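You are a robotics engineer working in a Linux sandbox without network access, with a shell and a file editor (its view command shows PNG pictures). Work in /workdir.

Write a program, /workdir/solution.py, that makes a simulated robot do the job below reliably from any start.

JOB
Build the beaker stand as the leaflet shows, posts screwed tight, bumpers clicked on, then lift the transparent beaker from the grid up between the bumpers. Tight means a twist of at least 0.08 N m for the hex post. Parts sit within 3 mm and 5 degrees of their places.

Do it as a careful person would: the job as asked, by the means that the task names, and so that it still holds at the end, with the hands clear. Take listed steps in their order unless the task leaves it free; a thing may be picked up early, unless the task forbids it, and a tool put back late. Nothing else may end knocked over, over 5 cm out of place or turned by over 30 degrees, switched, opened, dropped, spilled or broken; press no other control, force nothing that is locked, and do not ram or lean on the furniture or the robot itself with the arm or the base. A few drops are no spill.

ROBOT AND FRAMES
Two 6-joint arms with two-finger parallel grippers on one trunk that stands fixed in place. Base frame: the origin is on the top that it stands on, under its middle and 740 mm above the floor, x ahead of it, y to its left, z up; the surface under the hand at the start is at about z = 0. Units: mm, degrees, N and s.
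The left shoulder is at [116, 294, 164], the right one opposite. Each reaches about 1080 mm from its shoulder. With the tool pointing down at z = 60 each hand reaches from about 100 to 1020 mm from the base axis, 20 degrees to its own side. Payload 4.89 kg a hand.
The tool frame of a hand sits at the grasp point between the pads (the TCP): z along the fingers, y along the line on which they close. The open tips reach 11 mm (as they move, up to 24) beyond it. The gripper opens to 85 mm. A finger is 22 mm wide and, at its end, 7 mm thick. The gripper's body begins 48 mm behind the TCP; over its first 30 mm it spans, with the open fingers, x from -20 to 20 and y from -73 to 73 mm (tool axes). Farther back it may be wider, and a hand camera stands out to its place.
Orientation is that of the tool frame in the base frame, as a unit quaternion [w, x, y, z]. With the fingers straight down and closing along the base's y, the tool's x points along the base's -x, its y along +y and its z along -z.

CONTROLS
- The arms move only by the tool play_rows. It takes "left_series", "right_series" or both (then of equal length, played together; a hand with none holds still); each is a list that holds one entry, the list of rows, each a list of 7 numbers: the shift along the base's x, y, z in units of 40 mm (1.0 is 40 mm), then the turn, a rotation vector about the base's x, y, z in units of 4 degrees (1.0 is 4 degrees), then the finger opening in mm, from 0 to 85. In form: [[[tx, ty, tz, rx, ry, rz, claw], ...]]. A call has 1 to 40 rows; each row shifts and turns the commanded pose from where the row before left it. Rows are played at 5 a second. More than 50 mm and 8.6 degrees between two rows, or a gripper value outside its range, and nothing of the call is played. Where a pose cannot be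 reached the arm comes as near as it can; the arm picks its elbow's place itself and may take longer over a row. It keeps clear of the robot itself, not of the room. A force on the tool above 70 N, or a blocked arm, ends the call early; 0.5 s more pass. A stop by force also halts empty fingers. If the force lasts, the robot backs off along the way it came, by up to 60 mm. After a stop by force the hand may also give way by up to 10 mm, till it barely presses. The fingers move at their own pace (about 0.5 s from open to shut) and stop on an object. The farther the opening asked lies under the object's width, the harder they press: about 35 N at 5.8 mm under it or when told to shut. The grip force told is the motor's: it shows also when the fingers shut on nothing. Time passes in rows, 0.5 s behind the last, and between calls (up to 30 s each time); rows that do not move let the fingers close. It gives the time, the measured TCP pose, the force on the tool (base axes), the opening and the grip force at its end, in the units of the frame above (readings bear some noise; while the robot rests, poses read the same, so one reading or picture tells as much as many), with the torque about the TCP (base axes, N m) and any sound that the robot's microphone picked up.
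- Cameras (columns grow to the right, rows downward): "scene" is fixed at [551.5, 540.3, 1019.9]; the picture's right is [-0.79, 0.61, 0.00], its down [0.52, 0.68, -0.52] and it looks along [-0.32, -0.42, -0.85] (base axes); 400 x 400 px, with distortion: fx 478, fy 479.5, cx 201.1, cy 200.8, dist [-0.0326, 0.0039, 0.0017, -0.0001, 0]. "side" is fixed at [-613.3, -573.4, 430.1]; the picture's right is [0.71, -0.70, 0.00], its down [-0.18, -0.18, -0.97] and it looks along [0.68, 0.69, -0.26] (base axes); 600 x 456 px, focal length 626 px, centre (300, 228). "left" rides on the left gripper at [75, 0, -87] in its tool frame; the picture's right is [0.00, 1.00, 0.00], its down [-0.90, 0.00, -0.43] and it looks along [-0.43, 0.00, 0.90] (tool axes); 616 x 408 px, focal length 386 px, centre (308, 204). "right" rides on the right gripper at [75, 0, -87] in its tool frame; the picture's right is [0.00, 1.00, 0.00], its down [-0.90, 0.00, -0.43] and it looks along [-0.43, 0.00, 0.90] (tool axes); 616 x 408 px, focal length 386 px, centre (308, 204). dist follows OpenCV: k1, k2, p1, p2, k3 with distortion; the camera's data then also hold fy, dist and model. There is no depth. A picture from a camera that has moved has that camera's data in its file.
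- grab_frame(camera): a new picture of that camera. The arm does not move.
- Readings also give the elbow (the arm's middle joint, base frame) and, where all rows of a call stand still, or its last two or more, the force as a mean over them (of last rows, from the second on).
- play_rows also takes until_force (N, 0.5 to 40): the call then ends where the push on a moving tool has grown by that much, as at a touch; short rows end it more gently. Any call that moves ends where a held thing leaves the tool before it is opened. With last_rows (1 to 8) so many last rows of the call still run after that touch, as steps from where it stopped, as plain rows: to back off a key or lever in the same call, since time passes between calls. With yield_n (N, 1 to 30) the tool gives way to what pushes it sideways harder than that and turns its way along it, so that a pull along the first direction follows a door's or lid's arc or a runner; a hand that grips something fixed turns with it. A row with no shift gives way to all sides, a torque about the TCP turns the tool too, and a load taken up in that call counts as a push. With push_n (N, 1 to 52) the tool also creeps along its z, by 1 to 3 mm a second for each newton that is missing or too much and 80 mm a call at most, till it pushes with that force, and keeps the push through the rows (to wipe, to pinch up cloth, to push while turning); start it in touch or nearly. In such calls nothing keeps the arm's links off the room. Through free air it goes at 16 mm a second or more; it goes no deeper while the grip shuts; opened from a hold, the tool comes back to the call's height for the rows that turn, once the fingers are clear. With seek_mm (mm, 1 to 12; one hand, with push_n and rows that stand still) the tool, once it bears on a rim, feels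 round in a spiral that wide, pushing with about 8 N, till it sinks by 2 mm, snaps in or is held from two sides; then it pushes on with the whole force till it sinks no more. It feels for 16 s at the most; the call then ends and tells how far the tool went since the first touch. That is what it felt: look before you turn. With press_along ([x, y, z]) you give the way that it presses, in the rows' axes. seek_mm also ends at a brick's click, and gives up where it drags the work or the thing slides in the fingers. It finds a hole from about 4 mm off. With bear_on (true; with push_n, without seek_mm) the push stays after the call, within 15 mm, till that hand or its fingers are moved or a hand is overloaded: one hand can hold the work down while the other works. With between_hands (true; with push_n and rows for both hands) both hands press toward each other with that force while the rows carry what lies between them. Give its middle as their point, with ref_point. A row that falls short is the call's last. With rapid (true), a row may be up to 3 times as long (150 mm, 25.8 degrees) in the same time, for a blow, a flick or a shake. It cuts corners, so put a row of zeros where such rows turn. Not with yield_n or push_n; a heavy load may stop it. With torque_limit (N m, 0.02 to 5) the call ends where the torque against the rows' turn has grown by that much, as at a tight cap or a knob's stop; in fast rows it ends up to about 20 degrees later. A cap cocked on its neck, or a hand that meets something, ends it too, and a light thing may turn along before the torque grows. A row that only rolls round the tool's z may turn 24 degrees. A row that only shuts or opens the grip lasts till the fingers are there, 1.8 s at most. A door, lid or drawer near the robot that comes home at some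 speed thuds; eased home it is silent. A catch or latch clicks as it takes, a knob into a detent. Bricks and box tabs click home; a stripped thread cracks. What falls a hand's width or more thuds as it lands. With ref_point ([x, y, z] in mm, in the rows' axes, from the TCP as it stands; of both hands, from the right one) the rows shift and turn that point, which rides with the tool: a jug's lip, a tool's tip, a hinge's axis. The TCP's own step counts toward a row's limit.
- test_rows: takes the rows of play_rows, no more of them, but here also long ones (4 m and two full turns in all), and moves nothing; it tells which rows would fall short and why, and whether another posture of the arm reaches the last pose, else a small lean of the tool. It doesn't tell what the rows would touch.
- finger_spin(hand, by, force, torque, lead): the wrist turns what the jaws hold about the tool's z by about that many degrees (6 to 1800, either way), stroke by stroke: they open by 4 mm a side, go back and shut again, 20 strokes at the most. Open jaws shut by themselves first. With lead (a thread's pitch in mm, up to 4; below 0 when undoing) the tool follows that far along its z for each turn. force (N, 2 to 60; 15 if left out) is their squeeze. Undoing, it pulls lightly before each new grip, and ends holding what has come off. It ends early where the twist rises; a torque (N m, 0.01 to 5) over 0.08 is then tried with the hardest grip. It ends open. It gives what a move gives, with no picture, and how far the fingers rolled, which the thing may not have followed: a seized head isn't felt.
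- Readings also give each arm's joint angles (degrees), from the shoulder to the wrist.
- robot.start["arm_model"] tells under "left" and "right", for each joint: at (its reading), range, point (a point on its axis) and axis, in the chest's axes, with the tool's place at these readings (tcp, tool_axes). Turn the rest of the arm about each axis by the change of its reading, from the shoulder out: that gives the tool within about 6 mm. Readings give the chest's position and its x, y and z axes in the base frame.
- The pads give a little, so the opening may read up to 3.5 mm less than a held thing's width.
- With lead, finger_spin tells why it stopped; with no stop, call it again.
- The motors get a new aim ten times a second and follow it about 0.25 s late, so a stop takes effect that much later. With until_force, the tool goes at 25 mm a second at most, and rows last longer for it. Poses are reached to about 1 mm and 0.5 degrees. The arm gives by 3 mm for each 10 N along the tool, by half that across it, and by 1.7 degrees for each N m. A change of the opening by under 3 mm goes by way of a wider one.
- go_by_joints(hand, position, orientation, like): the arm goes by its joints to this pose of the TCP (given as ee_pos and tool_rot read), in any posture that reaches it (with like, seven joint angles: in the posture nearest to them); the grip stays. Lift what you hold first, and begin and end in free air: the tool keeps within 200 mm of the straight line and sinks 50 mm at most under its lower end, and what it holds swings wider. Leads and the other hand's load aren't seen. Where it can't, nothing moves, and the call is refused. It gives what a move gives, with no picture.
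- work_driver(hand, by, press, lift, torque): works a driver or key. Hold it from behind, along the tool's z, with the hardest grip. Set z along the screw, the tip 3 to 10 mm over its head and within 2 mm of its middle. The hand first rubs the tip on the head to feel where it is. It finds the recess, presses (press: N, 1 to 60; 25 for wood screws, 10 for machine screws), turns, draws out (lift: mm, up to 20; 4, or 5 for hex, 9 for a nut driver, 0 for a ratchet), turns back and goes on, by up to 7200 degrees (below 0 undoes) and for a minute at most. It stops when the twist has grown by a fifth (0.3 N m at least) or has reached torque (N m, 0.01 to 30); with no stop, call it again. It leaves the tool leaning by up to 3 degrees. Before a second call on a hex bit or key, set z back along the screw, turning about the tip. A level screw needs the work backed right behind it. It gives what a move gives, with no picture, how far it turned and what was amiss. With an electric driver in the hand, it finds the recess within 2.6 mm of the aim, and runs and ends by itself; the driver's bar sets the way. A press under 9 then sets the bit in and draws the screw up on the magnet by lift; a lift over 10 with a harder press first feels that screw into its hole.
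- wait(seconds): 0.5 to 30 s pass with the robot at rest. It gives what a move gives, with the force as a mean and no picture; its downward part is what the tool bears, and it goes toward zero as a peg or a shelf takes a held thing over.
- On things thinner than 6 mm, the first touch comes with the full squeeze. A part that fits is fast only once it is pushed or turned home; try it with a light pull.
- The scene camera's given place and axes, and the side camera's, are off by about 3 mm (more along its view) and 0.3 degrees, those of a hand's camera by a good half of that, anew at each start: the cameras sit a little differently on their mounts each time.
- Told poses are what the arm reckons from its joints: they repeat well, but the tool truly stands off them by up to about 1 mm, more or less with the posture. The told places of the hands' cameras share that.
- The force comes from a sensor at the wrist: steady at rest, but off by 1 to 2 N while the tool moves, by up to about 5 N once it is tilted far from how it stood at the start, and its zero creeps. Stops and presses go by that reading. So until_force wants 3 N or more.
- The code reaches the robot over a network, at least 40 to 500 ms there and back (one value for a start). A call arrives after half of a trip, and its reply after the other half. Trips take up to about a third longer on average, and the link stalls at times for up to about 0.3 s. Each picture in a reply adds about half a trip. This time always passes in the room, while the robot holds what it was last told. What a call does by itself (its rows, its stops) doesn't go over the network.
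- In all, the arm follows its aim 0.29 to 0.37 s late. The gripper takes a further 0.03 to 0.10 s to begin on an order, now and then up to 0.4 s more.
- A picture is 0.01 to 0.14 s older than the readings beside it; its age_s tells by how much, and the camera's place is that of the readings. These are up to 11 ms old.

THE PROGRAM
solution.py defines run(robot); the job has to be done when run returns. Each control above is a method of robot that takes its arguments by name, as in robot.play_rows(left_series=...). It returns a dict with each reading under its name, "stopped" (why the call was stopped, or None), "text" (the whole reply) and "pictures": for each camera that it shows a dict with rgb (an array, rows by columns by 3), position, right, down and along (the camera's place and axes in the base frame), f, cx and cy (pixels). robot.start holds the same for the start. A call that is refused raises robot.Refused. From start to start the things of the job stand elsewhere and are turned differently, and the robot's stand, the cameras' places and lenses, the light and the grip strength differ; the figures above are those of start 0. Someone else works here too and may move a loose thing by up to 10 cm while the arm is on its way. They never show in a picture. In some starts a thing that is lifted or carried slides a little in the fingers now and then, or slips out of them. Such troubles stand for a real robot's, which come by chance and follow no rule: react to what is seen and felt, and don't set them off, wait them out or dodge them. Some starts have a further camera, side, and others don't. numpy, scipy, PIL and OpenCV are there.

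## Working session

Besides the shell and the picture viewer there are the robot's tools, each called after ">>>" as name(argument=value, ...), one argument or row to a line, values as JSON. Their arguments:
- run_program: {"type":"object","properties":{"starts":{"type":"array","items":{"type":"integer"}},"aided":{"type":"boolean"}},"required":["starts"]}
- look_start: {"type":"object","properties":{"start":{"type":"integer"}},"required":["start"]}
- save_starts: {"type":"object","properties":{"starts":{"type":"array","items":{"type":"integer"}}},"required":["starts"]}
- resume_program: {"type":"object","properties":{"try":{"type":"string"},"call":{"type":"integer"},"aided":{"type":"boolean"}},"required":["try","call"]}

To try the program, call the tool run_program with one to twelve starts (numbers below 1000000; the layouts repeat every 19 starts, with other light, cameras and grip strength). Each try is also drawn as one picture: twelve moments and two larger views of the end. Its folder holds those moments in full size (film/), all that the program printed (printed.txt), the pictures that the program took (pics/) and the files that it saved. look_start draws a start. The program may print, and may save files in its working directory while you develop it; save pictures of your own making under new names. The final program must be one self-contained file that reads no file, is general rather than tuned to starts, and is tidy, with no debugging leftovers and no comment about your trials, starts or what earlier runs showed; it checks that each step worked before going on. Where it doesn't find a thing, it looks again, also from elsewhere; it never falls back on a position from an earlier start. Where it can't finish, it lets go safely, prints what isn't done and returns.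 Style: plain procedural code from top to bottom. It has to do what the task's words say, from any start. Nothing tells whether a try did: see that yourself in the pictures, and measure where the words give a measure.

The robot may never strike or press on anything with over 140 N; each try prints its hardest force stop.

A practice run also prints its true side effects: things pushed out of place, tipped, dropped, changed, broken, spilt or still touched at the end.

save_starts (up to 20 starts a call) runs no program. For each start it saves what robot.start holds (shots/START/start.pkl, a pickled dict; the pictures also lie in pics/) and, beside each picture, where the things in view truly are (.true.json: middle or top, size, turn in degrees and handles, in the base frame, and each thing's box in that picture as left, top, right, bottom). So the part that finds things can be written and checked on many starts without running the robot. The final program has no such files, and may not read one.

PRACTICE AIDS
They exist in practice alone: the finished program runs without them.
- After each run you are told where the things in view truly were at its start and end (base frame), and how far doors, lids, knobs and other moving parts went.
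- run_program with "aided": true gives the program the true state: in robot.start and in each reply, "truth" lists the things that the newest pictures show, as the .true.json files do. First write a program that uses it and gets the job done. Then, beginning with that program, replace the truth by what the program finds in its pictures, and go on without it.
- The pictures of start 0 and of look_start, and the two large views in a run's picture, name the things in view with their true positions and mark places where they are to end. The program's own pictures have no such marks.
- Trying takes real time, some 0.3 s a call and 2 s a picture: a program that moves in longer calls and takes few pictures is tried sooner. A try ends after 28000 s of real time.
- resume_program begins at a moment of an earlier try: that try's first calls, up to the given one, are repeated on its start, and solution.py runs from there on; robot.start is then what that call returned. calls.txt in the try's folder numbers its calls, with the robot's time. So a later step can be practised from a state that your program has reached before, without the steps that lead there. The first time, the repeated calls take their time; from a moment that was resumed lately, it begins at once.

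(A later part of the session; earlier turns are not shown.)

>>> run_program(
  starts=[76,66,55,39,48,49,51,56],
  aided=true,
)

```text
start 76: the program ran to its end; ended at 1583 s after 706 calls; force stops 0; side effects: none; picture: runs/030_start76/film.png
truly, at the start (base frame, mm): brass spacer middle [337.0, 233.0, 41.0], turned -5.0 degrees; brass spacer middle [157.0, 58.0, 35.0], turned -178.0 degrees; brass spacer middle [381.0, 83.0, 35.0], turned -76.0 degrees; brass spacer middle [62.0, 190.0, 35.0], turned -82.0 degrees; plain deck middle [261.0, 432.0, 22.0], turned -170.0 degrees; pinned deck middle [274.0, -330.0, 22.0], turned -129.0 degrees; small transparent beaker middle [253.0, -123.0, 72.0], turned 35.0 degrees; hex post middle [186.0, 195.0, 44.0], turned -90.0 degrees; hex post middle [241.0, 195.0, 44.0], turned -90.0 degrees; hex post middle [279.0, 187.0, 44.0], turned 70.0 degrees; hex post middle [351.0, 195.0, 44.0], turned -90.0 degrees; guide bumper middle [108.0, 135.0, 11.0], turned -40.0 degrees; guide bumper middle [161.0, 104.0, 11.0], turned -154.0 degrees; guide bumper middle [119.0, 25.0, 11.0], turned -117.0 degrees; guide bumper middle [119.0, -77.0, 11.0], turned 86.0 degrees; parts bin middle [548.0, 510.0, 63.0], turned -86.0 degrees
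truly, at the end (base frame, mm): brass spacer middle [217.0, -1.0, 110.0], turned -34.0 degrees; brass spacer middle [319.0, -1.0, 110.0], turned -133.0 degrees; brass spacer middle [319.0, 101.0, 110.0], turned -121.0 degrees; brass spacer middle [217.0, 101.0, 110.0], turned -157.0 degrees; plain deck middle [268.0, 50.0, 82.0], turned 90.0 degrees; pinned deck middle [269.0, 50.0, 145.0], turned -90.0 degrees; small transparent beaker middle [255.0, 37.0, 180.0], turned 46.0 degrees; hex post middle [319.0, 101.0, 51.0], turned -28.0 degrees; hex post middle [217.0, -1.0, 51.0], turned -150.0 degrees; hex post middle [319.0, -1.0, 51.0], turned 31.0 degrees; hex post middle [217.0, 101.0, 51.0], turned -90.0 degrees; guide bumper middle [226.0, 50.0, 151.0], turned -109.0 degrees; guide bumper middle [311.0, 50.0, 151.0], turned -12.0 degrees; guide bumper middle [269.0, 8.0, 151.0], turned 70.0 degrees; parts bin middle [548.0, 510.0, 63.0], turned -86.0 degrees; kitchen roll middle [598.0, -720.0, 115.0], turned -90.0 degrees
8]
[661] FETCH t1495 beaker [ 268.5 -112.3   91. ] t0 y35 s0.32
[675] stock cpu139 beaker [ 267.9 -112.4   91.8] t0 y35 s0.28
[679]   resighted grasp beaker [ 268.4 -112.3   91.8] t0 y35 s0.19 moved [0.5 0.1 0. ]
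[681]   hold right [ 215.  -150.1   86.4] lean [-0.1 -0.1] yaw 35 beaker [-65.1   0.8  54.7] ax [-0.001, -0.003, -1.0] w17.2
[682]   seat [0. 0.]
[688]    ['lower'] r [222.2, 3.5, 194.4] F [-0.1, 1.2, -0.4] o 17.2 ['stopped in row 40 (right hand): the force on the tool changed by as mu']
[688]   seated right [222.2   3.5 194.4] lean [ 0.2 -0.4] yaw 45 off [0.2 0.2 1.2] False nudge [0. 0. 0.]
[690]   verify
[704]   resighted verify beaker [268.   50.2 199.2] t0 y45 s0.33 moved [-0.1  0.5  0.7]
The stand is built and the beaker stands on it.
cpu 140 pictures 132 calls 706 rss 1112

start 66: the program ran to its end; ended at 1500 s after 699 calls; force stops 0; side effects: none; picture: runs/030_start66/film.png
truly, at the start (base frame, mm): brass spacer middle [454.0, 185.0, 35.0], turned 140.0 degrees; brass spacer middle [58.0, -67.0, 35.0], turned -78.0 degrees; brass spacer middle [404.0, -26.0, 35.0], turned 103.0 degrees; brass spacer middle [411.0, 96.0, 35.0], turned 172.0 degrees; plain deck middle [199.0, 212.0, 24.0], turned -17.0 degrees; pinned deck middle [343.0, -453.0, 20.0], turned 89.0 degrees; small transparent beaker middle [253.0, -273.0, 72.0], turned 35.0 degrees; hex post middle [185.0, 45.0, 44.0], turned -90.0 degrees; hex post middle [235.0, 75.0, 44.0], turned 107.0 degrees; hex post middle [295.0, 45.0, 44.0], turned -90.0 degrees; hex post middle [366.0, 90.0, 44.0], turned 48.0 degrees; guide bumper middle [160.0, -43.0, 11.0], turned -99.0 degrees; guide bumper middle [135.0, -110.0, 11.0], turned 171.0 degrees; guide bumper middle [154.0, -185.0, 11.0], turned -102.0 degrees; guide bumper middle [99.0, -220.0, 11.0], turned -90.0 degrees; leaflet middle [550.0, -91.0, 133.0], turned -94.0 degrees
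truly, at the end (base frame, mm): brass spacer middle [217.0, -49.0, 110.0], turned 20.0 degrees; brass spacer middle [319.0, -49.0, 110.0], turned -55.0 degrees; brass spacer middle [319.0, -151.0, 110.0], turned -2.0 degrees; brass spacer middle [217.0, -150.0, 110.0], turned 157.0 degrees; plain deck middle [268.0, -101.0, 82.0], turned -90.0 degrees; pinned deck middle [268.0, -99.0, 145.0], turned -90.0 degrees; small transparent beaker middle [256.0, -112.0, 180.0], turned 44.0 degrees; hex post middle [217.0, -151.0, 51.0], turned -90.0 degrees; hex post middle [319.0, -49.0, 51.0], turned 30.0 degrees; hex post middle [319.0, -151.0, 51.0], turned -90.0 degrees; hex post middle [217.0, -49.0, 51.0], turned -30.0 degrees; guide bumper middle [311.0, -99.0, 151.0], turned -84.0 degrees; guide bumper middle [268.0, -142.0, 151.0], turned 152.0 degrees; guide bumper middle [269.0, -57.0, 151.0], turned -27.0 degrees; guide bumper middle [226.0, -99.0, 151.0], turned -165.0 degrees; tape measure middle [588.0, -520.0, 33.0], turned -65.0 degrees
, 7 (row 6: the arm would meet the robot's body; short by 24.0 mm and 0.0 degrees; no clear posture reaches the last
[672]   resighted grasp beaker [ 265.5 -263.2   91.7] t0 y35 s0.26 moved [-2.  -1.6  0. ]
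[674]   hold right [ 212.9 -300.5   86.2] lean [-4.   5.8] yaw 35 beaker [-72.    0.5  46. ] ax [0.123, 0.001, -0.992] w17.9
[675]   seat [0. 0.]
[681]    ['lower'] r [220.9, -145.8, 194.4] F [-0.6, -0.4, 0.4] o 17.9 ['stopped in row 40 (right hand): the force on the tool changed by as mu']
[681]   seated right [ 220.9 -145.8  194.4] lean [-5.1  4.8] yaw 45 off [-0.3  0.4  1.2] False nudge [0. 0. 0.]
[683]   verify
[697]   resighted verify beaker [268.8 -98.5 198.7] t0 y44 s0.31 moved [1.1 0.9 0.9]
The stand is built and the beaker stands on it.
cpu 151 pictures 128 calls 699 rss 1086

start 55: the program ran to its end; ended at 1713 s after 884 calls; force stops 0; side effects: none; picture: runs/030_start55/film.png
truly, at the start (base frame, mm): brass spacer middle [323.0, 181.0, 41.0], turned 163.0 degrees; brass spacer middle [478.0, -27.0, 35.0], turned 161.0 degrees; brass spacer middle [193.0, 249.0, 35.0], turned 113.0 degrees; brass spacer middle [152.0, 28.0, 35.0], turned -146.0 degrees; plain deck middle [390.0, 405.0, 20.0], turned -139.0 degrees; pinned deck middle [353.0, -403.0, 19.0], turned -9.0 degrees; small transparent beaker middle [356.0, -171.0, 72.0], turned 37.0 degrees; hex post middle [285.0, 145.0, 44.0], turned -90.0 degrees; hex post middle [340.0, 145.0, 44.0], turned -90.0 degrees; hex post middle [395.0, 145.0, 44.0], turned -90.0 degrees; hex post middle [450.0, 145.0, 44.0], turned -90.0 degrees; guide bumper middle [255.0, 60.0, 11.0], turned -18.0 degrees; guide bumper middle [238.0, -26.0, 11.0], turned -78.0 degrees; guide bumper middle [239.0, -175.0, 11.0], turned 13.0 degrees; guide bumper middle [246.0, -74.0, 11.0], turned -84.0 degrees; leaflet middle [664.0, -37.0, 133.0], turned -87.0 degrees
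truly, at the end (base frame, mm): brass spacer middle [419.0, 51.0, 110.0], turned 133.0 degrees; brass spacer middle [419.0, -51.0, 110.0], turned 25.0 degrees; brass spacer middle [318.0, 51.0, 110.0], turned -7.0 degrees; brass spacer middle [318.0, -51.0, 110.0], turned -119.0 degrees; plain deck middle [368.0, -1.0, 82.0], turned 90.0 degrees; pinned deck middle [368.0, 0.0, 145.0], turned 90.0 degrees; small transparent beaker middle [355.0, -13.0, 180.0], turned 45.0 degrees; hex post middle [317.0, 51.0, 51.0], turned 150.0 degrees; hex post middle [419.0, -51.0, 51.0], turned -150.0 degrees; hex post middle [419.0, 51.0, 51.0], turned -150.0 degrees; hex post middle [317.0, -51.0, 51.0], turned -149.0 degrees; guide bumper middle [411.0, 0.0, 151.0], turned -11.0 degrees; guide bumper middle [368.0, 42.0, 151.0], turned -93.0 degrees; guide bumper middle [326.0, 0.0, 151.0], turned -109.0 degrees; guide bumper middle [369.0, -43.0, 151.0], turned -114.0 degrees; parts bin middle [648.0, 460.0, 63.0], turned -86.0 degrees
.2 -1.3]
[839] FETCH t1632 beaker [ 370.7 -160.6   92.1] t0 y37 s0.28
[853] stock cpu168 beaker [ 370.7 -160.7   92.1] t0 y37 s0.28
[857]   resighted grasp beaker [ 370.8 -160.2   92.1] t0 y37 s0.22 moved [0.1 0.5 0. ]
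[859]   hold right [ 319.  -199.9   87.1] lean [-0.   0.1] yaw 38 beaker [-65.2  -0.3  54.8] ax [0.002, 0.001, -1.0] w17.2
[860]   seat [0. 0.]
[866]    ['lower'] r [322.5, -46.1, 195.2] F [0.0, -1.2, 0.8] o 17.2 ['stopped in row 40 (right hand): the force on the tool changed by as mu']
[866]   seated right [322.5 -46.1 195.2] lean [0.1 0. ] yaw 45 off [0.4 0.6 1.5] False nudge [0. 0. 0.]
[868]   verify
[882]   resighted verify beaker [368.7   0.2 198.4] t0 y45 s0.31 moved [0.3 0.4 0.2]
The stand is built and the beaker stands on it.
cpu 169 pictures 170 calls 884 rss 1111

start 39: the program ran to its end; ended at 1859 s after 811 calls; force stops 0; side effects: none; picture: runs/030_start39/film.png
truly, at the start (base frame, mm): brass spacer middle [517.0, 90.0, 35.0], turned 50.0 degrees; brass spacer middle [148.0, -14.0, 35.0], turned -139.0 degrees; brass spacer middle [468.0, -22.0, 35.0], turned -93.0 degrees; brass spacer middle [475.0, 289.0, 35.0], turned -51.0 degrees; plain deck middle [266.0, 229.0, 20.0], turned 121.0 degrees; pinned deck middle [374.0, -462.0, 24.0], turned -148.0 degrees; small transparent beaker middle [353.0, -273.0, 72.0], turned 35.0 degrees; hex post middle [286.0, 45.0, 44.0], turned -90.0 degrees; hex post middle [341.0, 45.0, 44.0], turned -90.0 degrees; hex post middle [342.0, -16.0, 22.0], turned 3.0 degrees; hex post middle [451.0, 45.0, 44.0], turned -90.0 degrees; guide bumper middle [203.0, -77.0, 11.0], turned -98.0 degrees; guide bumper middle [261.0, -20.0, 11.0], turned -90.0 degrees; guide bumper middle [257.0, -193.0, 11.0], turned 165.0 degrees; guide bumper middle [206.0, -123.0, 11.0], turned -66.0 degrees; leaflet middle [665.0, -129.0, 133.0], turned -86.0 degrees
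truly, at the end (base frame, mm): brass spacer middle [317.0, -151.0, 110.0], turned 34.0 degrees; brass spacer middle [419.0, -49.0, 110.0], turned -124.0 degrees; brass spacer middle [419.0, -151.0, 110.0], turned -153.0 degrees; brass spacer middle [318.0, -49.0, 110.0], turned -51.0 degrees; plain deck middle [369.0, -100.0, 82.0], turned 90.0 degrees; pinned deck middle [369.0, -100.0, 145.0], turned -90.0 degrees; small transparent beaker middle [355.0, -113.0, 180.0], turned 46.0 degrees; hex post middle [419.0, -49.0, 51.0], turned -30.0 degrees; hex post middle [419.0, -151.0, 51.0], turned -151.0 degrees; hex post middle [317.0, -49.0, 51.0], turned -29.0 degrees; hex post middle [317.0, -151.0, 51.0], turned -89.0 degrees; guide bumper middle [326.0, -100.0, 151.0], turned -128.0 degrees; guide bumper middle [411.0, -100.0, 151.0], turned -130.0 degrees; guide bumper middle [369.0, -57.0, 151.0], turned 165.0 degrees; guide bumper middle [369.0, -142.0, 151.0], turned -95.0 degrees; parts bin middle [648.0, 360.0, 63.0], turned -86.0 degrees
 t1765 beaker [ 367.7 -262.1   91.7] t0 y35 s0.24
[780] stock cpu174 beaker [ 367.8 -262.2   93. ] t0 y35 s0.30
[784]   resighted grasp beaker [ 367.2 -263.1   93. ] t0 y35 s0.22 moved [-0.5 -0.8  0. ]
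[786]   hold right [ 314.2 -300.6   87.2] lean [0.1 0. ] yaw 35 beaker [-65.4   0.5  54.3] ax [-0.001, 0.002, -1.0] w17.2
[787]   seat [0. 0.]
[793]    ['lower'] r [321.9, -147.6, 195.3] F [1.3, -0.9, 0.4] o 17.2 ['stopped in row 39 (right hand): the force on the tool changed by as mu']
[793]   seated right [ 321.9 -147.6  195.3] lean [ 0.  -0.1] yaw 45 off [-0.2 -0.4  2. ] False nudge [-0.1 -0.1  0. ]
[795]   verify
[809]   resighted verify beaker [ 367.4 -101.   198.8] t0 y46 s0.30 moved [0.3 0.5 0.5]
The stand is built and the beaker stands on it.
cpu 175 pictures 153 calls 811 rss 1111

start 48: the program ran to its end; ended at 1399 s after 658 calls; force stops 0; side effects: none; picture: runs/030_start48/film.png
truly, at the start (base frame, mm): brass spacer middle [514.0, 111.0, 35.0], turned 66.0 degrees; brass spacer middle [498.0, -60.0, 35.0], turned -129.0 degrees; brass spacer middle [515.0, 313.0, 35.0], turned -81.0 degrees; brass spacer middle [524.0, 72.0, 35.0], turned -6.0 degrees; plain deck middle [276.0, 334.0, 20.0], turned 85.0 degrees; pinned deck middle [353.0, -362.0, 24.0], turned -73.0 degrees; small transparent beaker middle [361.0, -176.0, 72.0], turned 34.0 degrees; hex post middle [285.0, 145.0, 44.0], turned -90.0 degrees; hex post middle [340.0, 145.0, 44.0], turned -90.0 degrees; hex post middle [395.0, 145.0, 44.0], turned -90.0 degrees; hex post middle [450.0, 145.0, 44.0], turned -90.0 degrees; guide bumper middle [163.0, 33.0, 11.0], turned 74.0 degrees; guide bumper middle [259.0, 43.0, 11.0], turned -67.0 degrees; guide bumper middle [201.0, -115.0, 11.0], turned 83.0 degrees; guide bumper middle [266.0, -225.0, 11.0], turned -98.0 degrees; parts bin middle [648.0, 460.0, 63.0], turned -86.0 degrees
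truly, at the end (base frame, mm): brass spacer middle [317.0, -50.0, 110.0], turned 35.0 degrees; brass spacer middle [419.0, -50.0, 110.0], turned -100.0 degrees; brass spacer middle [317.0, 50.0, 110.0], turned -51.0 degrees; brass spacer middle [419.0, 51.0, 110.0], turned 24.0 degrees; plain deck middle [368.0, 0.0, 82.0], turned -90.0 degrees; pinned deck middle [369.0, 0.0, 145.0], turned 90.0 degrees; small transparent beaker middle [355.0, -14.0, 180.0], turned 47.0 degrees; hex post middle [317.0, 51.0, 51.0], turned -91.0 degrees; hex post middle [317.0, -51.0, 51.0], turned -150.0 degrees; hex post middle [419.0, -51.0, 51.0], turned -149.0 degrees; hex post middle [419.0, 51.0, 51.0], turned -89.0 degrees; guide bumper middle [369.0, -43.0, 151.0], turned 89.0 degrees; guide bumper middle [411.0, 0.0, 151.0], turned -112.0 degrees; guide bumper middle [369.0, 42.0, 151.0], turned 83.0 degrees; guide bumper middle [326.0, 0.0, 151.0], turned -175.0 degrees; parts bin middle [648.0, 460.0, 63.0], turned -86.0 degrees

[613] FETCH t1318 beaker [ 376.8 -165.4   92.3] t0 y35 s0.30
[627] stock cpu115 beaker [ 377.1 -166.4   92. ] t0 y34 s0.26
[631]   resighted grasp beaker [ 377.9 -165.3   92. ] t0 y34 s0.21 moved [0.9 1.1 0. ]
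[633]   hold right [ 323.6 -203.4   86.7] lean [0.1 0. ] yaw 35 beaker [-65.7   0.3  54.7] ax [-0.001, 0.002, -1.0] w17.3
[634]   seat [0. 0.]
[640]    ['lower'] r [322.9, -47.8, 195.0] F [-2.3, -0.7, 1.4] o 17.3 ['stopped in row 40 (right hand): the force on the tool changed by as mu']
[640]   seated right [322.9 -47.8 195. ] lean [ 0.3 -0. ] yaw 46 off [-0.4 -0.2  1.2] False nudge [0. 0. 0.]
[642]   verify
[656]   resighted verify beaker [368.   -0.1 199. ] t0 y47 s0.31 moved [-0.4 -0.2  0.8]
The stand is built and the beaker stands on it.
cpu 116 pictures 120 calls 658 rss 1109

start 49: the program crashed; ended at 2482 s after 1400 calls; force stops 0; side effects: spilled 79 ml or g; something was spilt; picture: runs/030_start49/film.png
truly, at the start (base frame, mm): brass spacer middle [494.0, -13.0, 35.0], turned -84.0 degrees; brass spacer middle [539.0, 68.0, 35.0], turned -77.0 degrees; brass spacer middle [106.0, 201.0, 35.0], turned 1.0 degrees; brass spacer middle [479.0, 50.0, 35.0], turned -131.0 degrees; plain deck middle [404.0, 338.0, 25.0], turned -64.0 degrees; pinned deck middle [435.0, -371.0, 20.0], turned -107.0 degrees; small transparent beaker middle [353.0, -173.0, 72.0], turned 35.0 degrees; hex post middle [286.0, 145.0, 44.0], turned -90.0 degrees; hex post middle [341.0, 145.0, 44.0], turned -90.0 degrees; hex post middle [396.0, 145.0, 44.0], turned -90.0 degrees; hex post middle [451.0, 145.0, 44.0], turned -90.0 degrees; guide bumper middle [190.0, 26.0, 11.0], turned -79.0 degrees; guide bumper middle [238.0, 26.0, 11.0], turned -115.0 degrees; guide bumper middle [211.0, -84.0, 11.0], turned 94.0 degrees; guide bumper middle [254.0, -187.0, 11.0], turned -81.0 degrees; parts bin middle [648.0, 460.0, 63.0], turned -86.0 degrees
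truly, at the end (base frame, mm): brass spacer middle [419.0, 50.0, 110.0], turned -114.0 degrees; brass spacer middle [317.0, 50.0, 110.0], turned 93.0 degrees; brass spacer middle [419.0, -51.0, 110.0], turned -169.0 degrees; plain deck middle [368.0, -1.0, 82.0], turned -90.0 degrees; pinned deck middle [368.0, 0.0, 145.0], turned -90.0 degrees; small transparent beaker middle [383.0, -441.0, 28.0], turned -140.0 degrees; hex post middle [317.0, 51.0, 51.0], turned -148.0 degrees; hex post middle [419.0, 51.0, 51.0], turned -149.0 degrees; hex post middle [419.0, -51.0, 51.0], turned -151.0 degrees; hex post middle [317.0, -51.0, 51.0], turned -150.0 degrees; guide bumper middle [368.0, -43.0, 151.0], turned -64.0 degrees; guide bumper middle [411.0, 0.0, 151.0], turned -98.0 degrees; guide bumper middle [368.0, 42.0, 151.0], turned 95.0 degrees; guide bumper middle [326.0, 0.0, 151.0], turned -80.0 degrees; tape measure middle [688.0, -420.0, 33.0], turned -65.0 degrees; kitchen roll middle [698.0, -770.0, 115.0], turned -90.0 degrees
                                                                                                                                                                                                                                                                                                                                                                                                                                                                                                                                                                                                                                                                                                                                                                                                                                                                                                      
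Traceback (most recent call last):
  File "solution.py", line 1891, in run
    _run(R)
    ~~~~^^^
  File "solution.py", line 1778, in run
    build(robot, kind)
    ~~~~~^^^^^^^^^^^^^
  File "solution.py", line 1759, in build
    part = hemmed_in(kind) or next_part(robot, kind)
                              ~~~~~~~~~^^^^^^^^^^^^^
  File "solution.py", line 1706, in next_part
    survey(robot)
    ~~~~~~^^^^^^^
  File "solution.py", line 1827, in w
    r=g(*a,**k)
  File "solution.py", line 1218, in survey
    views += view_from(robot, hand, camera_pose([x + shift, middle[1] + y + shift, 0], 400, yaw, lean))
             ~~~~~~~~~^^^^^^^^^^^^^^^^^^^^^^^^^^^^^^^^^^^^^^^^^^^^^^^^^^^^^^^^^^^^^^^^^^^^^^^^^^^^^^^^^
  File "solution.py", line 1099, in view_from
    return [look(robot, hand)] if reached else []
            ~~~~^^^^^^^^^^^^^
  File "solution.py", line 283, in look
    return with_edges(view_of(hand, noted(robot.grab_frame(camera=hand))), readings[hand + "_opening"])
                                          ~~~~~~~~~~~~~~~~^^^^^^^^^^^^^
  File "solution.py", line 1800, in f
    if _CALLS[0]>globals().get('RESUME_AT',0)+globals().get('CAP',1400) or time.process_time()>700 or _FAILS[0]>7: raise RuntimeError('dev cap')
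                                                                                                                   ^^^^^^^^^^^^^^^^^^^^^^^^^^^^^
RuntimeError: dev cap

start 51: the program ran to its end; ended at 2022 s after 1210 calls; force stops 0; side effects: none; picture: runs/030_start51/film.png
truly, at the start (base frame, mm): brass spacer middle [445.0, 88.0, 20.0], turned 31.0 degrees; brass spacer middle [73.0, 46.0, 35.0], turned -153.0 degrees; brass spacer middle [574.0, 181.0, 35.0], turned -120.0 degrees; brass spacer middle [479.0, 250.0, 35.0], turned -177.0 degrees; plain deck middle [282.0, 318.0, 21.0], turned -70.0 degrees; pinned deck middle [405.0, -385.0, 21.0], turned -5.0 degrees; small transparent beaker middle [360.0, -170.0, 72.0], turned 33.0 degrees; hex post middle [286.0, 145.0, 44.0], turned -90.0 degrees; hex post middle [341.0, 145.0, 44.0], turned -90.0 degrees; hex post middle [396.0, 145.0, 44.0], turned -90.0 degrees; hex post middle [476.0, 193.0, 44.0], turned -88.0 degrees; guide bumper middle [180.0, 9.0, 11.0], turned 120.0 degrees; guide bumper middle [247.0, 86.0, 11.0], turned -47.0 degrees; guide bumper middle [205.0, -57.0, 11.0], turned -94.0 degrees; guide bumper middle [260.0, -166.0, 11.0], turned -115.0 degrees; leaflet middle [656.0, -94.0, 133.0], turned -98.0 degrees
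truly, at the end (base frame, mm): brass spacer middle [346.0, -87.0, 22.0], turned -14.0 degrees; brass spacer middle [317.0, -50.0, 110.0], turned -63.0 degrees; brass spacer middle [418.0, 51.0, 110.0], turned -150.0 degrees; brass spacer middle [419.0, -50.0, 110.0], turned -127.0 degrees; plain deck middle [369.0, 0.0, 82.0], turned -90.0 degrees; pinned deck middle [405.0, -385.0, 21.0], turned -5.0 degrees; small transparent beaker middle [360.0, -185.0, 72.0], turned 32.0 degrees; hex post middle [317.0, 51.0, 51.0], turned -91.0 degrees; hex post middle [419.0, -51.0, 51.0], turned -150.0 degrees; hex post middle [317.0, -51.0, 51.0], turned -151.0 degrees; hex post middle [419.0, 51.0, 51.0], turned -30.0 degrees; guide bumper middle [180.0, 9.0, 11.0], turned 120.0 degrees; guide bumper middle [247.0, 86.0, 11.0], turned -47.0 degrees; guide bumper middle [205.0, -57.0, 11.0], turned -94.0 degrees; guide bumper middle [260.0, -166.0, 11.0], turned -115.0 degrees; tape measure middle [688.0, -420.0, 33.0], turned -65.0 degrees
er is to be seen
[1210]   recover
Trying again: no spacer is to be seen
[1210]   recover
Trying again: no spacer is to be seen
[1210]   recover
Trying again: no spacer is to be seen
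[1210]   recover
Trying again: no spacer is to be seen
[1210]   recover
Trying again: no spacer is to be seen
[1210]   recover
Trying again: no spacer is to be seen
[1210]   recover
Trying again: no spacer is to be seen
[1210]   recover
Trying again: no spacer is to be seen
[1210]   recover
Trying again: no spacer is to be seen
[1210]   recover
Trying again: no spacer is to be seen
[1210]   recover
Trying again: no spacer is to be seen
[1210]   recover
Stopped: too many tries with the spacer
[1210]   recover
Not done: 1 x spacer, 1 x pinned deck, 4 x bumper, 1 x beaker
cpu 391 pictures 260 calls 1210 rss 1109

start 56: the program ran to its end; ended at 1701 s after 781 calls; force stops 0; side effects: none; picture: runs/030_start56/film.png
truly, at the start (base frame, mm): brass spacer middle [190.0, 107.0, 35.0], turned 94.0 degrees; brass spacer middle [154.0, 104.0, 35.0], turned 0.0 degrees; brass spacer middle [82.0, -88.0, 35.0], turned -85.0 degrees; brass spacer middle [160.0, -33.0, 35.0], turned 55.0 degrees; plain deck middle [410.0, 284.0, 25.0], turned -104.0 degrees; pinned deck middle [399.0, -404.0, 25.0], turned -70.0 degrees; small transparent beaker middle [359.0, -226.0, 72.0], turned 37.0 degrees; hex post middle [285.0, 95.0, 44.0], turned -90.0 degrees; hex post middle [340.0, 95.0, 44.0], turned -90.0 degrees; hex post middle [395.0, 95.0, 44.0], turned -90.0 degrees; hex post middle [529.0, 29.0, 10.0], turned 79.0 degrees; guide bumper middle [186.0, -143.0, 11.0], turned 1.0 degrees; guide bumper middle [273.0, 2.0, 11.0], turned -93.0 degrees; guide bumper middle [257.0, -122.0, 11.0], turned -81.0 degrees; guide bumper middle [217.0, -207.0, 11.0], turned 35.0 degrees; leaflet middle [641.0, 73.0, 133.0], turned -92.0 degrees
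truly, at the end (base frame, mm): brass spacer middle [419.0, 1.0, 110.0], turned 49.0 degrees; brass spacer middle [318.0, -101.0, 110.0], turned 0.0 degrees; brass spacer middle [317.0, 1.0, 110.0], turned -130.0 degrees; brass spacer middle [419.0, -101.0, 110.0], turned 2.0 degrees; plain deck middle [368.0, -51.0, 82.0], turned 90.0 degrees; pinned deck middle [368.0, -50.0, 145.0], turned 90.0 degrees; small transparent beaker middle [356.0, -63.0, 180.0], turned 45.0 degrees; hex post middle [317.0, -101.0, 51.0], turned -90.0 degrees; hex post middle [419.0, 1.0, 51.0], turned -150.0 degrees; hex post middle [419.0, -101.0, 51.0], turned -150.0 degrees; hex post middle [317.0, 1.0, 51.0], turned 150.0 degrees; guide bumper middle [368.0, -92.0, 151.0], turned -14.0 degrees; guide bumper middle [368.0, -7.0, 151.0], turned -91.0 degrees; guide bumper middle [411.0, -50.0, 151.0], turned -67.0 degrees; guide bumper middle [326.0, -49.0, 151.0], turned 20.0 degrees; parts bin middle [648.0, 410.0, 63.0], turned -86.0 degrees
]
[736] FETCH t1615 beaker [ 372.2 -205.    92.2] t0 y36 s0.28
[750] stock cpu141 beaker [ 371.5 -196.8   92.3] t0 y44 s0.27
[754]   resighted grasp beaker [ 371.4 -196.9   92.3] t0 y44 s0.21 moved [-0.1 -0.1  0. ]
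[756]   hold right [ 324.2 -242.1   87. ] lean [ 0. -0.] yaw 44 beaker [-65.4  -0.1  54.7] ax [0.0, 0.0, -1.0] w17.1
[757]   seat [0. 0.]
[763]    ['lower'] r [322.6, -96.5, 195.0] F [0.4, 0.6, 0.5] o 17.1 ['stopped in row 40 (right hand): the force on the tool changed by as mu']
[763]   seated right [322.6 -96.5 195. ] lean [ 0.3 -0.1] yaw 45 off [ 0.4 -0.2  1.7] False nudge [-0.  -0.2  0. ]
[765]   verify
[779]   resighted verify beaker [367.6 -49.6 198.9] t0 y45 s0.30 moved [0.7 0.2 0.6]
The stand is built and the beaker stands on it.
cpu 141 pictures 145 calls 781 rss 1111
```

```bash
cd /workdir && grep -n -E "FETCH.*beaker|INJECTED" runs/030_start49/printed.txt | head; awk '/FETCH.*beaker/{f=1} f' runs/030_start49/printed.txt | cut -c1-220 | head -50
```

```text
43:[296] INJECTED DROP hex post row 5
103:[467] INJECTED DROP spacer row 4
204:[814] FETCH t1718 beaker [ 368.  -162.1   91.9] t0 y35 s0.29
[814] FETCH t1718 beaker [ 368.  -162.1   91.9] t0 y35 s0.29
[828] stock cpu188 beaker [ 368.2 -162.2   92.2] t0 y35 s0.27
[832]   resighted grasp beaker [ 368.8 -163.1   92.2] t0 y35 s0.25 moved [ 0.6 -0.9  0. ]
[834]   hold right [ 314.4 -200.4   87.5] lean [-0.   0.1] yaw 35 beaker [-66.1  -0.1  55.1] ax [0.002, 0.001, -1.0] w17.2
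[835]   seat [0. 0.]
[839]    ['hover_over'] r [321.6, -46.5, 274.5] F [-1.5, 0.3, -0.5] o 16.8 ['stopped in row 3 (right hand): the force on the tool changed by as muc']
Trying again: the right hand stopped short: stopped in row 3 (right hand): the force on the tool changed by as much as was asked; the commanded pose now lies on the row's line, as far along as the tool got
[839]   recover
[840]   put_aside
[845]    ['hover_over'] r [291.8, -464.4, 133.6] F [0.5, -1.0, 1.4] o 16.8 ['stopped in row 4 (right hand): the force on the tool changed by as muc']
While making room: the right hand stopped short: stopped in row 4 (right hand): the force on the tool changed by as much as was asked; the commanded pose now lies on the row's line, as far along as the tool got
[845]   put_aside
[849]    ['hover_over'] r [290.7, -462.4, 133.6] F [0.5, -0.4, 0.8] o 16.8 ['stopped in row 2 (right hand): the force on the tool changed by as muc']
While making room: the right hand stopped short: stopped in row 2 (right hand): the force on the tool changed by as much as was asked; the commanded pose now lies on the row's line, as far along as the tool got
[849]   put_aside
[853]    ['hover_over'] r [291.0, -462.7, 133.8] F [0.7, -0.7, 1.2] o 16.8 ['stopped in row 3 (right hand): the force on the tool changed by as muc']
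While making room: the right hand stopped short: stopped in row 3 (right hand): the force on the tool changed by as much as was asked; the commanded pose now lies on the row's line, as far along as the tool got
[867]   test: right hand would fall short: row 16 (row 16: the arm would meet the robot's body; short by 6.0 mm and 7.0 degrees; no clear posture reaches the last p
[868]   test: right hand would fall short: row 10, 11, 12, 13, 14, 15, 16, 17, 18, 19, 20 (row 10: the arm would meet the robot's body; short by 0.0 mm and 6.0 degr
[869]   test: right hand would fall short: row 20 (row 20: the arm would meet the robot's body; short by 10.0 mm and 0.0 degrees; no clear posture reaches the last 
[870]   test: right hand would fall short: row 18 (row 18: the arm would meet the robot's body; short by 24.0 mm and 0.0 degrees; no clear posture reaches the last 
[871]   test: right hand would fall short: row 16, 17, 18, 19, 20, 22 (row 16: the arm would meet the robot's body; short by 0.0 mm and 6.0 degrees; no clear postur
[872]   test: right hand would fall short: row 22 (row 22: the arm would meet the robot's body; short by 21.0 mm and 0.0 degrees; no clear posture reaches the last 
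[873]   test: right hand would fall short: row 19, 20 (row 19: the arm would meet the robot's body; short by 10.0 mm and 0.0 degrees; no clear posture reaches the l
[874]   test: right hand would fall short: row 23, 24 (row 23: the arm would meet the robot's body; short by 14.0 mm and 0.0 degrees; no clear posture reaches the l
[875]   test: right hand would fall short: row 23, 24 (row 23: the arm would meet the robot's body; short by 14.0 mm and 0.0 degrees; no clear posture reaches the l
[876]   test: right hand would fall short: row 33, 34 (row 33: the arm would meet the robot's body; short by 39.0 mm and 0.0 degrees; no clear posture reaches the l
[877]   test: right hand would fall short: row 20 (row 20: the arm would meet the robot's body; short by 36.0 mm and 0.0 degrees; no clear posture reaches the last 
[878]   test: right hand would fall short: row 24 (row 24: the arm would meet the robot's body; short by 37.0 mm and 0.0 degrees; no clear posture reaches the last 
[879]   test: right hand would fall short: row 24 (row 24: the arm would meet the robot's body; short by 37.0 mm and 0.0 degrees; no clear posture reaches the last 
[880]   test: right hand would fall short: row 35, 36 (row 35: the arm would meet the robot's body; short by 39.0 mm and 0.0 degrees; no clear posture reaches the l
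[881]   test: right hand would fall short: row 22 (row 22: the arm would meet the robot's body; short by 33.0 mm and 0.0 degrees; no clear posture reaches the last 
[882]   test: right hand would fall short: row 25, 26 (row 25: the arm would meet the robot's body; short by 6.0 mm and 0.0 degrees; no clear posture reaches the la
[883]   test: right hand would fall short: row 25, 26 (row 25: the arm would meet the robot's body; short by 6.0 mm and 0.0 degrees; no clear posture reaches the la
[884]   test: right hand would fall short: row 35, 36 (row 35: the arm would meet the robot's body; short by 39.0 mm and 0.0 degrees; no clear posture reaches the l
[885]   test: right hand would fall short: row 23, 24 (row 23: the arm would meet the robot's body; short by 4.0 mm and 0.0 degrees; no clear posture reaches the la
[886]   test: right hand would fall short: row 27, 28 (row 27: the arm would meet the robot's body; short by 6.0 mm and 0.0 degrees; no clear posture reaches the la
[887]   test: right hand would fall short: row 27, 28 (row 27: the arm would meet the robot's body; short by 6.0 mm and 0.0 degrees; no clear posture reaches the la
[888]   test: right hand would fall short: row 37, 38 (row 37: the arm would meet the robot's body; short by 38.0 mm and 0.0 degrees; no clear posture reaches the l
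[889]   test: right hand would fall short: row 24 (row 24: the arm would meet the robot's body; short by 36.0 mm and 0.0 degrees; no clear posture reaches the last 
[890]   test: right hand would fall short: row 28 (row 28: the arm would meet the robot's body; short by 37.0 mm and 0.0 degrees; no clear posture reaches the last 
[891]   test: right hand would fall short: row 28 (row 28: the arm would meet the robot's body; short by 37.0 mm and 0.0 degrees; no clear posture reaches the last 
[892]   test: right hand would fall short: row 37, 38 (row 37: the arm would meet the robot's body; short by 39.0 mm and 0.0 degrees; no clear posture reaches the l
[893]   test: right hand would fall short: row 26 (row 26: the arm would meet the robot's body; short by 35.0 mm and 0.0 degrees; no clear posture reaches the last 
[894]   test: right hand would fall short: row 30 (row 30: the arm would meet the robot's body; short by 35.0 mm and 0.0 degrees; no clear posture reaches the last 
[895]   test: right hand would fall short: row 30 (row 30: the arm would meet the robot's body; short by 35.0 mm and 0.0 degrees; no clear posture reaches the last 
[896]   test: right hand would fall short: row 39, 40 (row 39: the arm would meet the robot's body; short by 38.0 mm and 0.0 degrees; no clear posture reaches the l
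[897]   test: right hand would fall short: row 27 (row 27: the arm would meet the robot's body; short by 35.0 mm and 0.0 degrees; no clear posture reaches the last 
[898]   test: right hand would fall short: row 31 (row 31: the arm would meet the robot's body; short by 39.0 mm and 0.0 degrees; no clear posture reaches the last 
[899]   test: right hand would fall short: row 31 (row 31: the arm would meet the robot's body; short by 39.0 mm and 0.0 degrees; no clear posture reaches the last 
```

```bash
cd /workdir && awk '/FETCH.*spacer/{f=1} f' runs/030_start51/printed.txt | grep -v "test:" | cut -c1-250 | head -110
```

```text
[249] FETCH t612 spacer [444.9  96.4  16.4] t110 y-85 s0.32
[261] stock cpu87 spacer [444.7  87.7  19.1] t70 y-87 s0.44; hex post [418.7  50.5  53.1] t0 y32 s0.41
[265]   resighted grasp spacer [444.9  87.6  19.1] t70 y-87 s0.39 moved [ 0.1 -0.1  0. ]
[267]   hold left [443.6 114.3  28.5] lean [-20.3  -0.9] yaw -88 spacer [12.8 -0.  18.1] ax [-1.0, 0.0, 0.001] w17.6
[268]   hand_over
[275]   resighted check_hold spacer [492.9 -25.7 203.5] t45 y-91 s0.40 moved [-0.2  2.8  0.7]
[275]   resighted check_hold spacer [492.9 -25.7 203.5] t45 y-90 s0.40 moved [-0.2  2.3  0.1]
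[275]   resighted check_hold spacer [492.8 -26.  203.5] t44 y-92 s0.39 moved [-0.3  3.6 -2.3]
[275]   resighted check_hold spacer [492.9 -27.9 199.4] t35 y-90 s0.26 moved [-0.1 -0.8 -0.2]
[275]   resighted check_hold spacer [493.  -30.8 202.7] t39 y-91 s0.31 moved [-0.  -2.7  1.2]
[275]   resighted check_hold spacer [492.4 -29.  209.9] t54 y-91 s0.24 moved [-0.7  2.2 -0.3]
[275]   inhand spacer [492.9 -25.7 203.5] t45 y-90 s0.00 slid [ 1.4 -0.3 -2.2] truth-c [ 0.1 -1.3  0.5] yaw 48.0 tilt 45
[277]   resighted hand_over spacer [492.9 -25.1 203.3] t45 y-90 s0.41 moved [-0.   0.7 -0.2]
[279]   hold right [493.1 -38.7 218. ] lean [44.6 -0.1] yaw 89 spacer [ 0.7  0.  54.5] ax [-0.002, 0.0, -1.0] w17.6
[283]   put_aside
[288]   inhand spacer [ 171.5 -144.1   75.4] t0 y-150 s0.00 slid [0. 0. 0.] truth-c [-1.5 -0.9  1.6] yaw -2.0 tilt 0
[290]    ['lower'] r [172.8, -143.3, 52.8] F [-0.4, -0.4, 0.2] o 17.6 ['stopped in row 25 (right hand): the force on the tool changed by as mu']
[292] FETCH t697 hex post [418.7  50.5  53.1] t0 y32 s0.41
[306] stock cpu92 hex post [418.8  50.8  53.2] t0 y32 s0.40
[310]   resighted grasp hex post [418.4  50.7  53.2] t0 y33 s0.37 moved [-0.4 -0.1  0. ]
[312]   hold left [418.9  50.6  54.7] lean [0.6 0.3] yaw -58 hex post [ 0.1 -0.  39.5] ax [0.005, -0.0, -1.0] w19.3
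[315]    ['screw_tight'] l [419.1, 51.3, 65.5] F [0.0, 0.4, -0.4] o 28.8 ['fingers rolled: 1020.0', 'strokes: 7']
[316]    ['screw_tight'] l [418.7, 51.4, 65.0] F [0.1, 0.1, -0.5] o 28.8 ['fingers rolled: 37.0', 'strokes: 2', 'stopped: the twist at the wrist rose to the torque asked for']
[317]   verify
[329]   resighted verify hex post [419.3 -51.   50.2] t0 y-28 s0.37 moved [ 0.4 -0.3 -0.3]
[329]   resighted verify hex post [317.2 -50.9  49.9] t0 y-31 s0.41 moved [-0.1 -0.1 -0.6]
[329]   resighted verify hex post [316.9  50.9  50.3] t0 y30 s0.38 moved [-0.2  0.2 -0.1]
[329]   resighted verify hex post [418.8  51.1  50.2] t0 y32 s0.40 moved [ 0.1  0.1 -0.2]
[329] FETCH t840 plain deck [282.7 318.1  16.3] t8 y-160 s0.42
[341] stock cpu95 plain deck [282.5 318.   15.8] t8 y20 s0.44
[345]   resighted grasp plain deck [282.4 317.7  15.8] t8 y20 s0.42 moved [-0.1 -0.3  0. ]
[347]   hold left [342.4 342.   50.7] lean [-0.1 -8. ] yaw -70 plain deck [ -0.6 -68.5  26.3] ax [0.002, 0.001, -1.0] w2.9
[348]   seat [0. 0.]
[353]   resighted check_hold plain deck [368.    0.9 124.9] t1 y0 s0.51 moved [ 0.   0.1 -1.7]
[353]   resighted check_hold plain deck [368.    0.8 124.9] t1 y0 s0.51 moved [ 0.  -0.3 -0.8]
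[353]   resighted check_hold plain deck [368.    0.8 124.8] t1 y0 s0.49 moved [-0.   0.1  2.1]
[353]   resighted check_hold plain deck [368.    0.8 127.5] t2 y0 s0.38 moved [0.  0.8 1.7]
[353]   resighted check_hold plain deck [368.    0.8 124.9] t1 y0 s0.50 moved [ 0.  -0.3 -3.7]
[353]   resighted check_hold plain deck [368.    1.1 122.8] t5 y0 s0.30 moved [ 0.  -0.8  0.1]
[353]   inhand plain deck [368.    0.9 124.9] t1 y0 s0.00 slid [0.1 0.  1.7] truth-c [-0.   0.1  6.1] yaw -90.0 tilt 1
[355]    ['lower'] l [437.4, 1.0, 102.5] F [-0.3, 0.2, 0.2] o 2.9 ['stopped in row 34 (left hand): the force on the tool changed by as muc']
[355]   seated left [437.4   1.  102.5] lean [-0.1  0.6] yaw -90 off [ 0.6  0.  -0.3] False nudge [-0.   0.3  0. ]
[357]   verify
[369]   resighted verify plain deck [368.6  -0.   76. ] t0 y0 s0.37 moved [ 0.6 -0.1  0.6]
[369] FETCH t905 spacer [ 172.  -144.    34.5] t0 y-150 s0.50
[383] stock cpu99 bumper [205.2 -56.9  11.3] t0 y0 s0.62; bumper [ 260.3 -166.    11.4] t0 y0 s0.54; spacer [ 170.7 -144.5   35.3] t0 y0 s0.47
[387]   resighted grasp spacer [ 170.6 -144.5   35.3] t0 y-3 s0.44 moved [-0.1 -0.   0. ]
[389]   hold right [ 170.8 -144.1   40. ] lean [-0.2 -0.2] yaw 45 spacer [ 0.4 -0.  39.2] ax [-0.0, 0.0, -1.0] w18.0
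[390]   seat [ 50.8 -50.8]
[393] INJECTED DROP spacer row 12
[393]    ['hover_over'] r [419.7, -50.1, 187.7] F [0.1, -0.6, -0.4] o 0.0 ['heard: thud']
Trying again: the spacer slipped out of the fingers
[393]   recover
[406] stock cpu103 beaker [ 375.8 -174.8   91.8] t0 y32 s0.31; bumper [ 260.  -166.3   10.3] t0 y0 s0.57
[406] SURVEY ()
[465] stock cpu112 pinned deck [ 404.9 -384.    15.1] t9 y85 s0.46; beaker [ 375.8 -174.8   91.8] t0 y32 s0.31; bumper [205.2 -56.9  11.3] t0 y0 s0.62; bumper [246.8  86.1   9.4] t0 y0 s0.58; bumper [180.    9.   10.7] t0 y0 s0.58; bumper [ 260.  -16
[465] stock cpu126 beaker [ 376.1 -174.8   91.2] t0 y32 s0.31; pinned deck [ 404.9 -384.    15.1] t9 y85 s0.46; bumper [205.3 -57.1  10.2] t0 y0 s0.57; bumper [179.9   8.9  10.6] t0 y0 s0.57; bumper [246.7  86.4  10.7] t0 y0 s0.56; bumper [ 260.2 -16
[465] FETCH t1017 spacer [478.9 249.8  35.5] t0 y0 s0.38
[477] stock cpu128 spacer [574.3 180.5  34.1] t0 y0 s0.48; spacer [479.2 249.3  33. ] t0 y0 s0.45
[481]   resighted grasp spacer [478.9 249.2  33. ] t0 y-3 s0.45 moved [-0.3 -0.1  0. ]
[483]   hold left [478.5 248.5  37.2] lean [0.2 0. ] yaw 0 spacer [-0.5  0.  38.7] ax [-0.0, 0.0, -1.0] w18.0
[484]   seat [ 50.8 -50.8]
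[489]   inhand spacer [419.1 -50.8 159.3] t0 y45 s0.00 slid [ 0.  0. -1.] truth-c [-0.1 -0.2  0.7] yaw -127.0 tilt 0
[491]    ['lower'] l [418.5, -50.7, 113.1] F [-0.1, -0.7, 0.3] o 17.6 ['stopped in row 32 (left hand): the force on the tool changed by as muc']
[491]   seated left [418.5 -50.7 113.1] lean [0.4 0. ] yaw 46 off [-0.   0.3 -0.1] False nudge [-0.   0.3  0. ]
[493] FETCH t1087 spacer [574.3 180.5  34.1] t0 y0 s0.48
[505] stock cpu130 spacer [574.1 181.   34.1] t0 y0 s0.44
[509]   resighted grasp spacer [573.9 180.4  34.1] t0 y-1 s0.45 moved [-0.2 -0.6  0. ]
[511]   hold left [573.8 180.9  39.4] lean [-0.2 -0.3] yaw -15 spacer [ 0.  -0.  39.8] ax [-0.006, 0.0, -1.0] w17.6
[512]   seat [50.8 50.8]
[517]   inhand spacer [418.8  50.6 157.8] t0 y-30 s0.00 slid [-0.  0.  0.] truth-c [ 0.2 -0.6  0.2] yaw -150.0 tilt 0
[519]    ['lower'] l [418.2, 50.9, 115.1] F [0.2, -0.2, 0.0] o 17.6 ['stopped in row 32 (left hand): the force on the tool changed by as muc']
[519]   seated left [418.2  50.9 115.1] lean [ 0.  -0.5] yaw -45 off [-0.1 -0.3 -0.1] False nudge [-0.   0.3  0. ]
[521] FETCH t1133 spacer [72.9 45.8 35.9] t0 y0 s0.43
[533] stock cpu133 bumper [180.2   9.1   9.9] t0 y0 s0.60; spacer [72.8 46.  33.5] t0 y0 s0.40
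[537]   resighted grasp spacer [72.5 46.4 33.5] t0 y-4 s0.43 moved [-0.3  0.3  0. ]
[539]   hold left [75.6 48.3 39.4] lean [-8.4  8.6] yaw -135 spacer [ 4.9 -0.  40.3] ax [-0.208, 0.0, -0.978] w18.0
[540]   seat [-50.8 -50.8]
[545]   inhand spacer [317.  -50.9 157.8] t0 y90 s0.00 slid [0. 0. 0.] truth-c [-1.  -0.1  1.2] yaw -62.0 tilt 0
[547]    ['lower'] l [315.1, -48.0, 115.3] F [0.1, -0.3, -0.3] o 18.0 ['stopped in row 32 (left hand): the force on the tool changed by as muc']
[547]   seated left [315.1 -48.  115.3] lean [-8.5 -8.4] yaw -45 off [ 0.3  0.  -0.6] False nudge [-0.   0.3  0. ]
[549] SURVEY ()
[607] stock cpu144 pinned deck [ 404.9 -383.9   15. ] t9 y-95 s0.44; beaker [ 376.1 -174.8   91.2] t0 y32 s0.31; bumper [180.2   9.1   9.9] t0 y0 s0.60; bumper [205.3 -57.1  10.2] t0 y0 s0.57; bumper [246.7  86.4  10.7] t0 y0 s0.56; bumper [ 260.2 -1
[607] stock cpu159 beaker [ 376.  -174.7   91.3] t0 y32 s0.30; pinned deck [ 404.9 -383.9   15. ] t9 y-95 s0.44; bumper [205.6 -57.1  10.4] t0 y0 s0.57; bumper [180.2   8.8  10.4] t0 y0 s0.57; bumper [247.   86.6  10.8] t0 y0 s0.56; bumper [ 260.6 -1
[607] FETCH t1231 spacer [546.2 557.8  20. ] t114 y-99 s0.23
[619] stock cpu161 
Trying again: a closer look shows no spacer there
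[619]   recover
[620] SURVEY ()
[684] stock cpu171 pinned deck [ 404.8 -383.8   15.4] t9 y85 s0.47; beaker [ 376.  -174.7   91.3] t0 y32 s0.30; bumper [205.6 -57.1  10.4] t0 y0 s0.57; bumper [180.2   8.8  10.4] t0 y0 s0.57; bumper [247.   86.6  10.8] t0 y0 s0.56; bumper [ 260.6 -16
[684] stock cpu188 beaker [ 376.  -174.5   89.9] t0 y32 s0.29; pinned deck [ 404.8 -383.8   15.4] t9 y85 s0.47; bumper [179.9   9.   10.4] t0 y0 s0.56; bumper [246.9  86.9  10.4] t0 y0 s0.56; bumper [205.3 -56.9  10.4] t0 y0 s0.55; bumper [ 260.2 -16
[684] SURVEY ()
[745] stock cpu198 pinned deck [ 404.8 -383.9   15. ] t9 y-95 s0.46; beaker [ 376.  -174.5   89.9] t0 y32 s0.29; bumper [179.9   9.   10.4] t0 y0 s0.56; bumper [246.9  86.9  10.4] t0 y0 s0.56; bumper [205.3 -56.9  10.4] t0 y0 s0.55; bumper [ 260.2 -1
[745] stock cpu212 beaker [ 376.1 -174.8   91.1] t0 y31 s0.31; pinned deck [ 404.8 -383.9   15. ] t9 y-95 s0.46; bumper [179.7   8.9  10.6] t0 y0 s0.57; bumper [205.  -56.9  10.3] t0 y0 s0.56; bumper [246.6  86.8  10.4] t0 y0 s0.56; bumper [ 260.3 -1
[745] SURVEY ()
[803] stock cpu222 pinned deck [ 404.8 -384.1   14.7] t9 y-95 s0.43; beaker [ 376.1 -174.8   91.1] t0 y31 s0.31; bumper [179.7   8.9  10.6] t0 y0 s0.57; bumper [205.  -56.9  10.3] t0 y0 s0.56; bumper [246.6  86.8  10.4] t0 y0 s0.56; bumper [ 260.3 -1
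[803] stock cpu235 beaker [ 376.1 -174.8   91. ] t0 y32 s0.29; pinned deck [ 404.8 -384.1   14.7] t9 y-95 s0.43; bumper [205.7 -57.   10.4] t0 y0 s0.57; bumper [180.4   8.8  10.4] t0 y0 s0.56; bumper [247.1  86.5  10.3] t0 y0 s0.56; bumper [ 260.5 -1
[803] FETCH t1484 spacer [536.5 518.4  40.8] t0 y0 s0.23
[815] stock cpu236 
Trying again: a closer look shows no spacer there
[815]   recover
[816] SURVEY ()
[880] stock cpu246 pinned deck [ 404.6 -383.9   15.3] t9 y85 s0.47; beaker [ 376.1 -174.8   91. ] t0 y32 s0.29; bumper [205.7 -57.   10.4] t0 y0 s0.57; bumper [180.4   8.8  10.4] t0 y0 s0.56; bumper [247.1  86.5  10.3] t0 y0 s0.56; bumper [ 260.5 -16
[880] stock cpu260 beaker [ 375.8 -174.7   90.6] t0 y32 s0.29; pinned deck [ 404.6 -383.9   15.3] t9 y85 s0.47; bumper [179.8   9.   10.3] t0 y0 s0.54; bumper [ 259.9 -166.1   10.1] t0 y0 s0.53; bumper [205.1 -56.9  10.3] t0 y0 s0.53; bumper [246.8  
[880] SURVEY ()
[941] stock cpu268 pinned deck [ 404.8 -384.    15.1] t9 y-95 s0.46; beaker [ 375.8 -174.7   90.6] t0 y32 s0.29; bumper [179.8   9.   10.3] t0 y0 s0.54; bumper [ 259.9 -166.1   10.1] t0 y0 s0.53; bumper [205.1 -56.9  10.3] t0 y0 s0.53; bumper [246.8 
[941] stock cpu281 beaker [ 376.2 -174.7   91. ] t0 y31 s0.31; pinned deck [ 404.8 -384.    15.1] t9 y-95 s0.46; bumper [205.1 -56.9  10.1] t0 y0 s0.56; bumper [179.8   8.9  10.7] t0 y0 s0.56; bumper [246.6  86.6  10.4] t0 y0 s0.54; bumper [ 260.1 -1
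[941] SURVEY ()
[999] stock cpu290 pinned deck [ 404.6 -384.1   15.2] t9 y-95 s0.43; beaker [ 376.2 -174.7   91. ] t0 y31 s0.31; bumper [205.1 -56.9  10.1] t0 y0 s0.56; bumper [179.8   8.9  10.7] t0 y0 s0.56; bumper [246.6  86.6  10.4] t0 y0 s0.54; bumper [ 260.1 -1
[999] stock cpu305 beaker [ 375.9 -174.8   91.3] t0 y32 s0.31; pinned deck [ 404.6 -384.1   15.2] t9 y-95 s0.43; bumper [205.6 -57.1  10.2] t0 y0 s0.57; bumper [180.3   8.8  10.1] t0 y0 s0.57; bumper [247.   86.7  10.4] t0 y0 s0.55; bumper [ 260.6 -1
```

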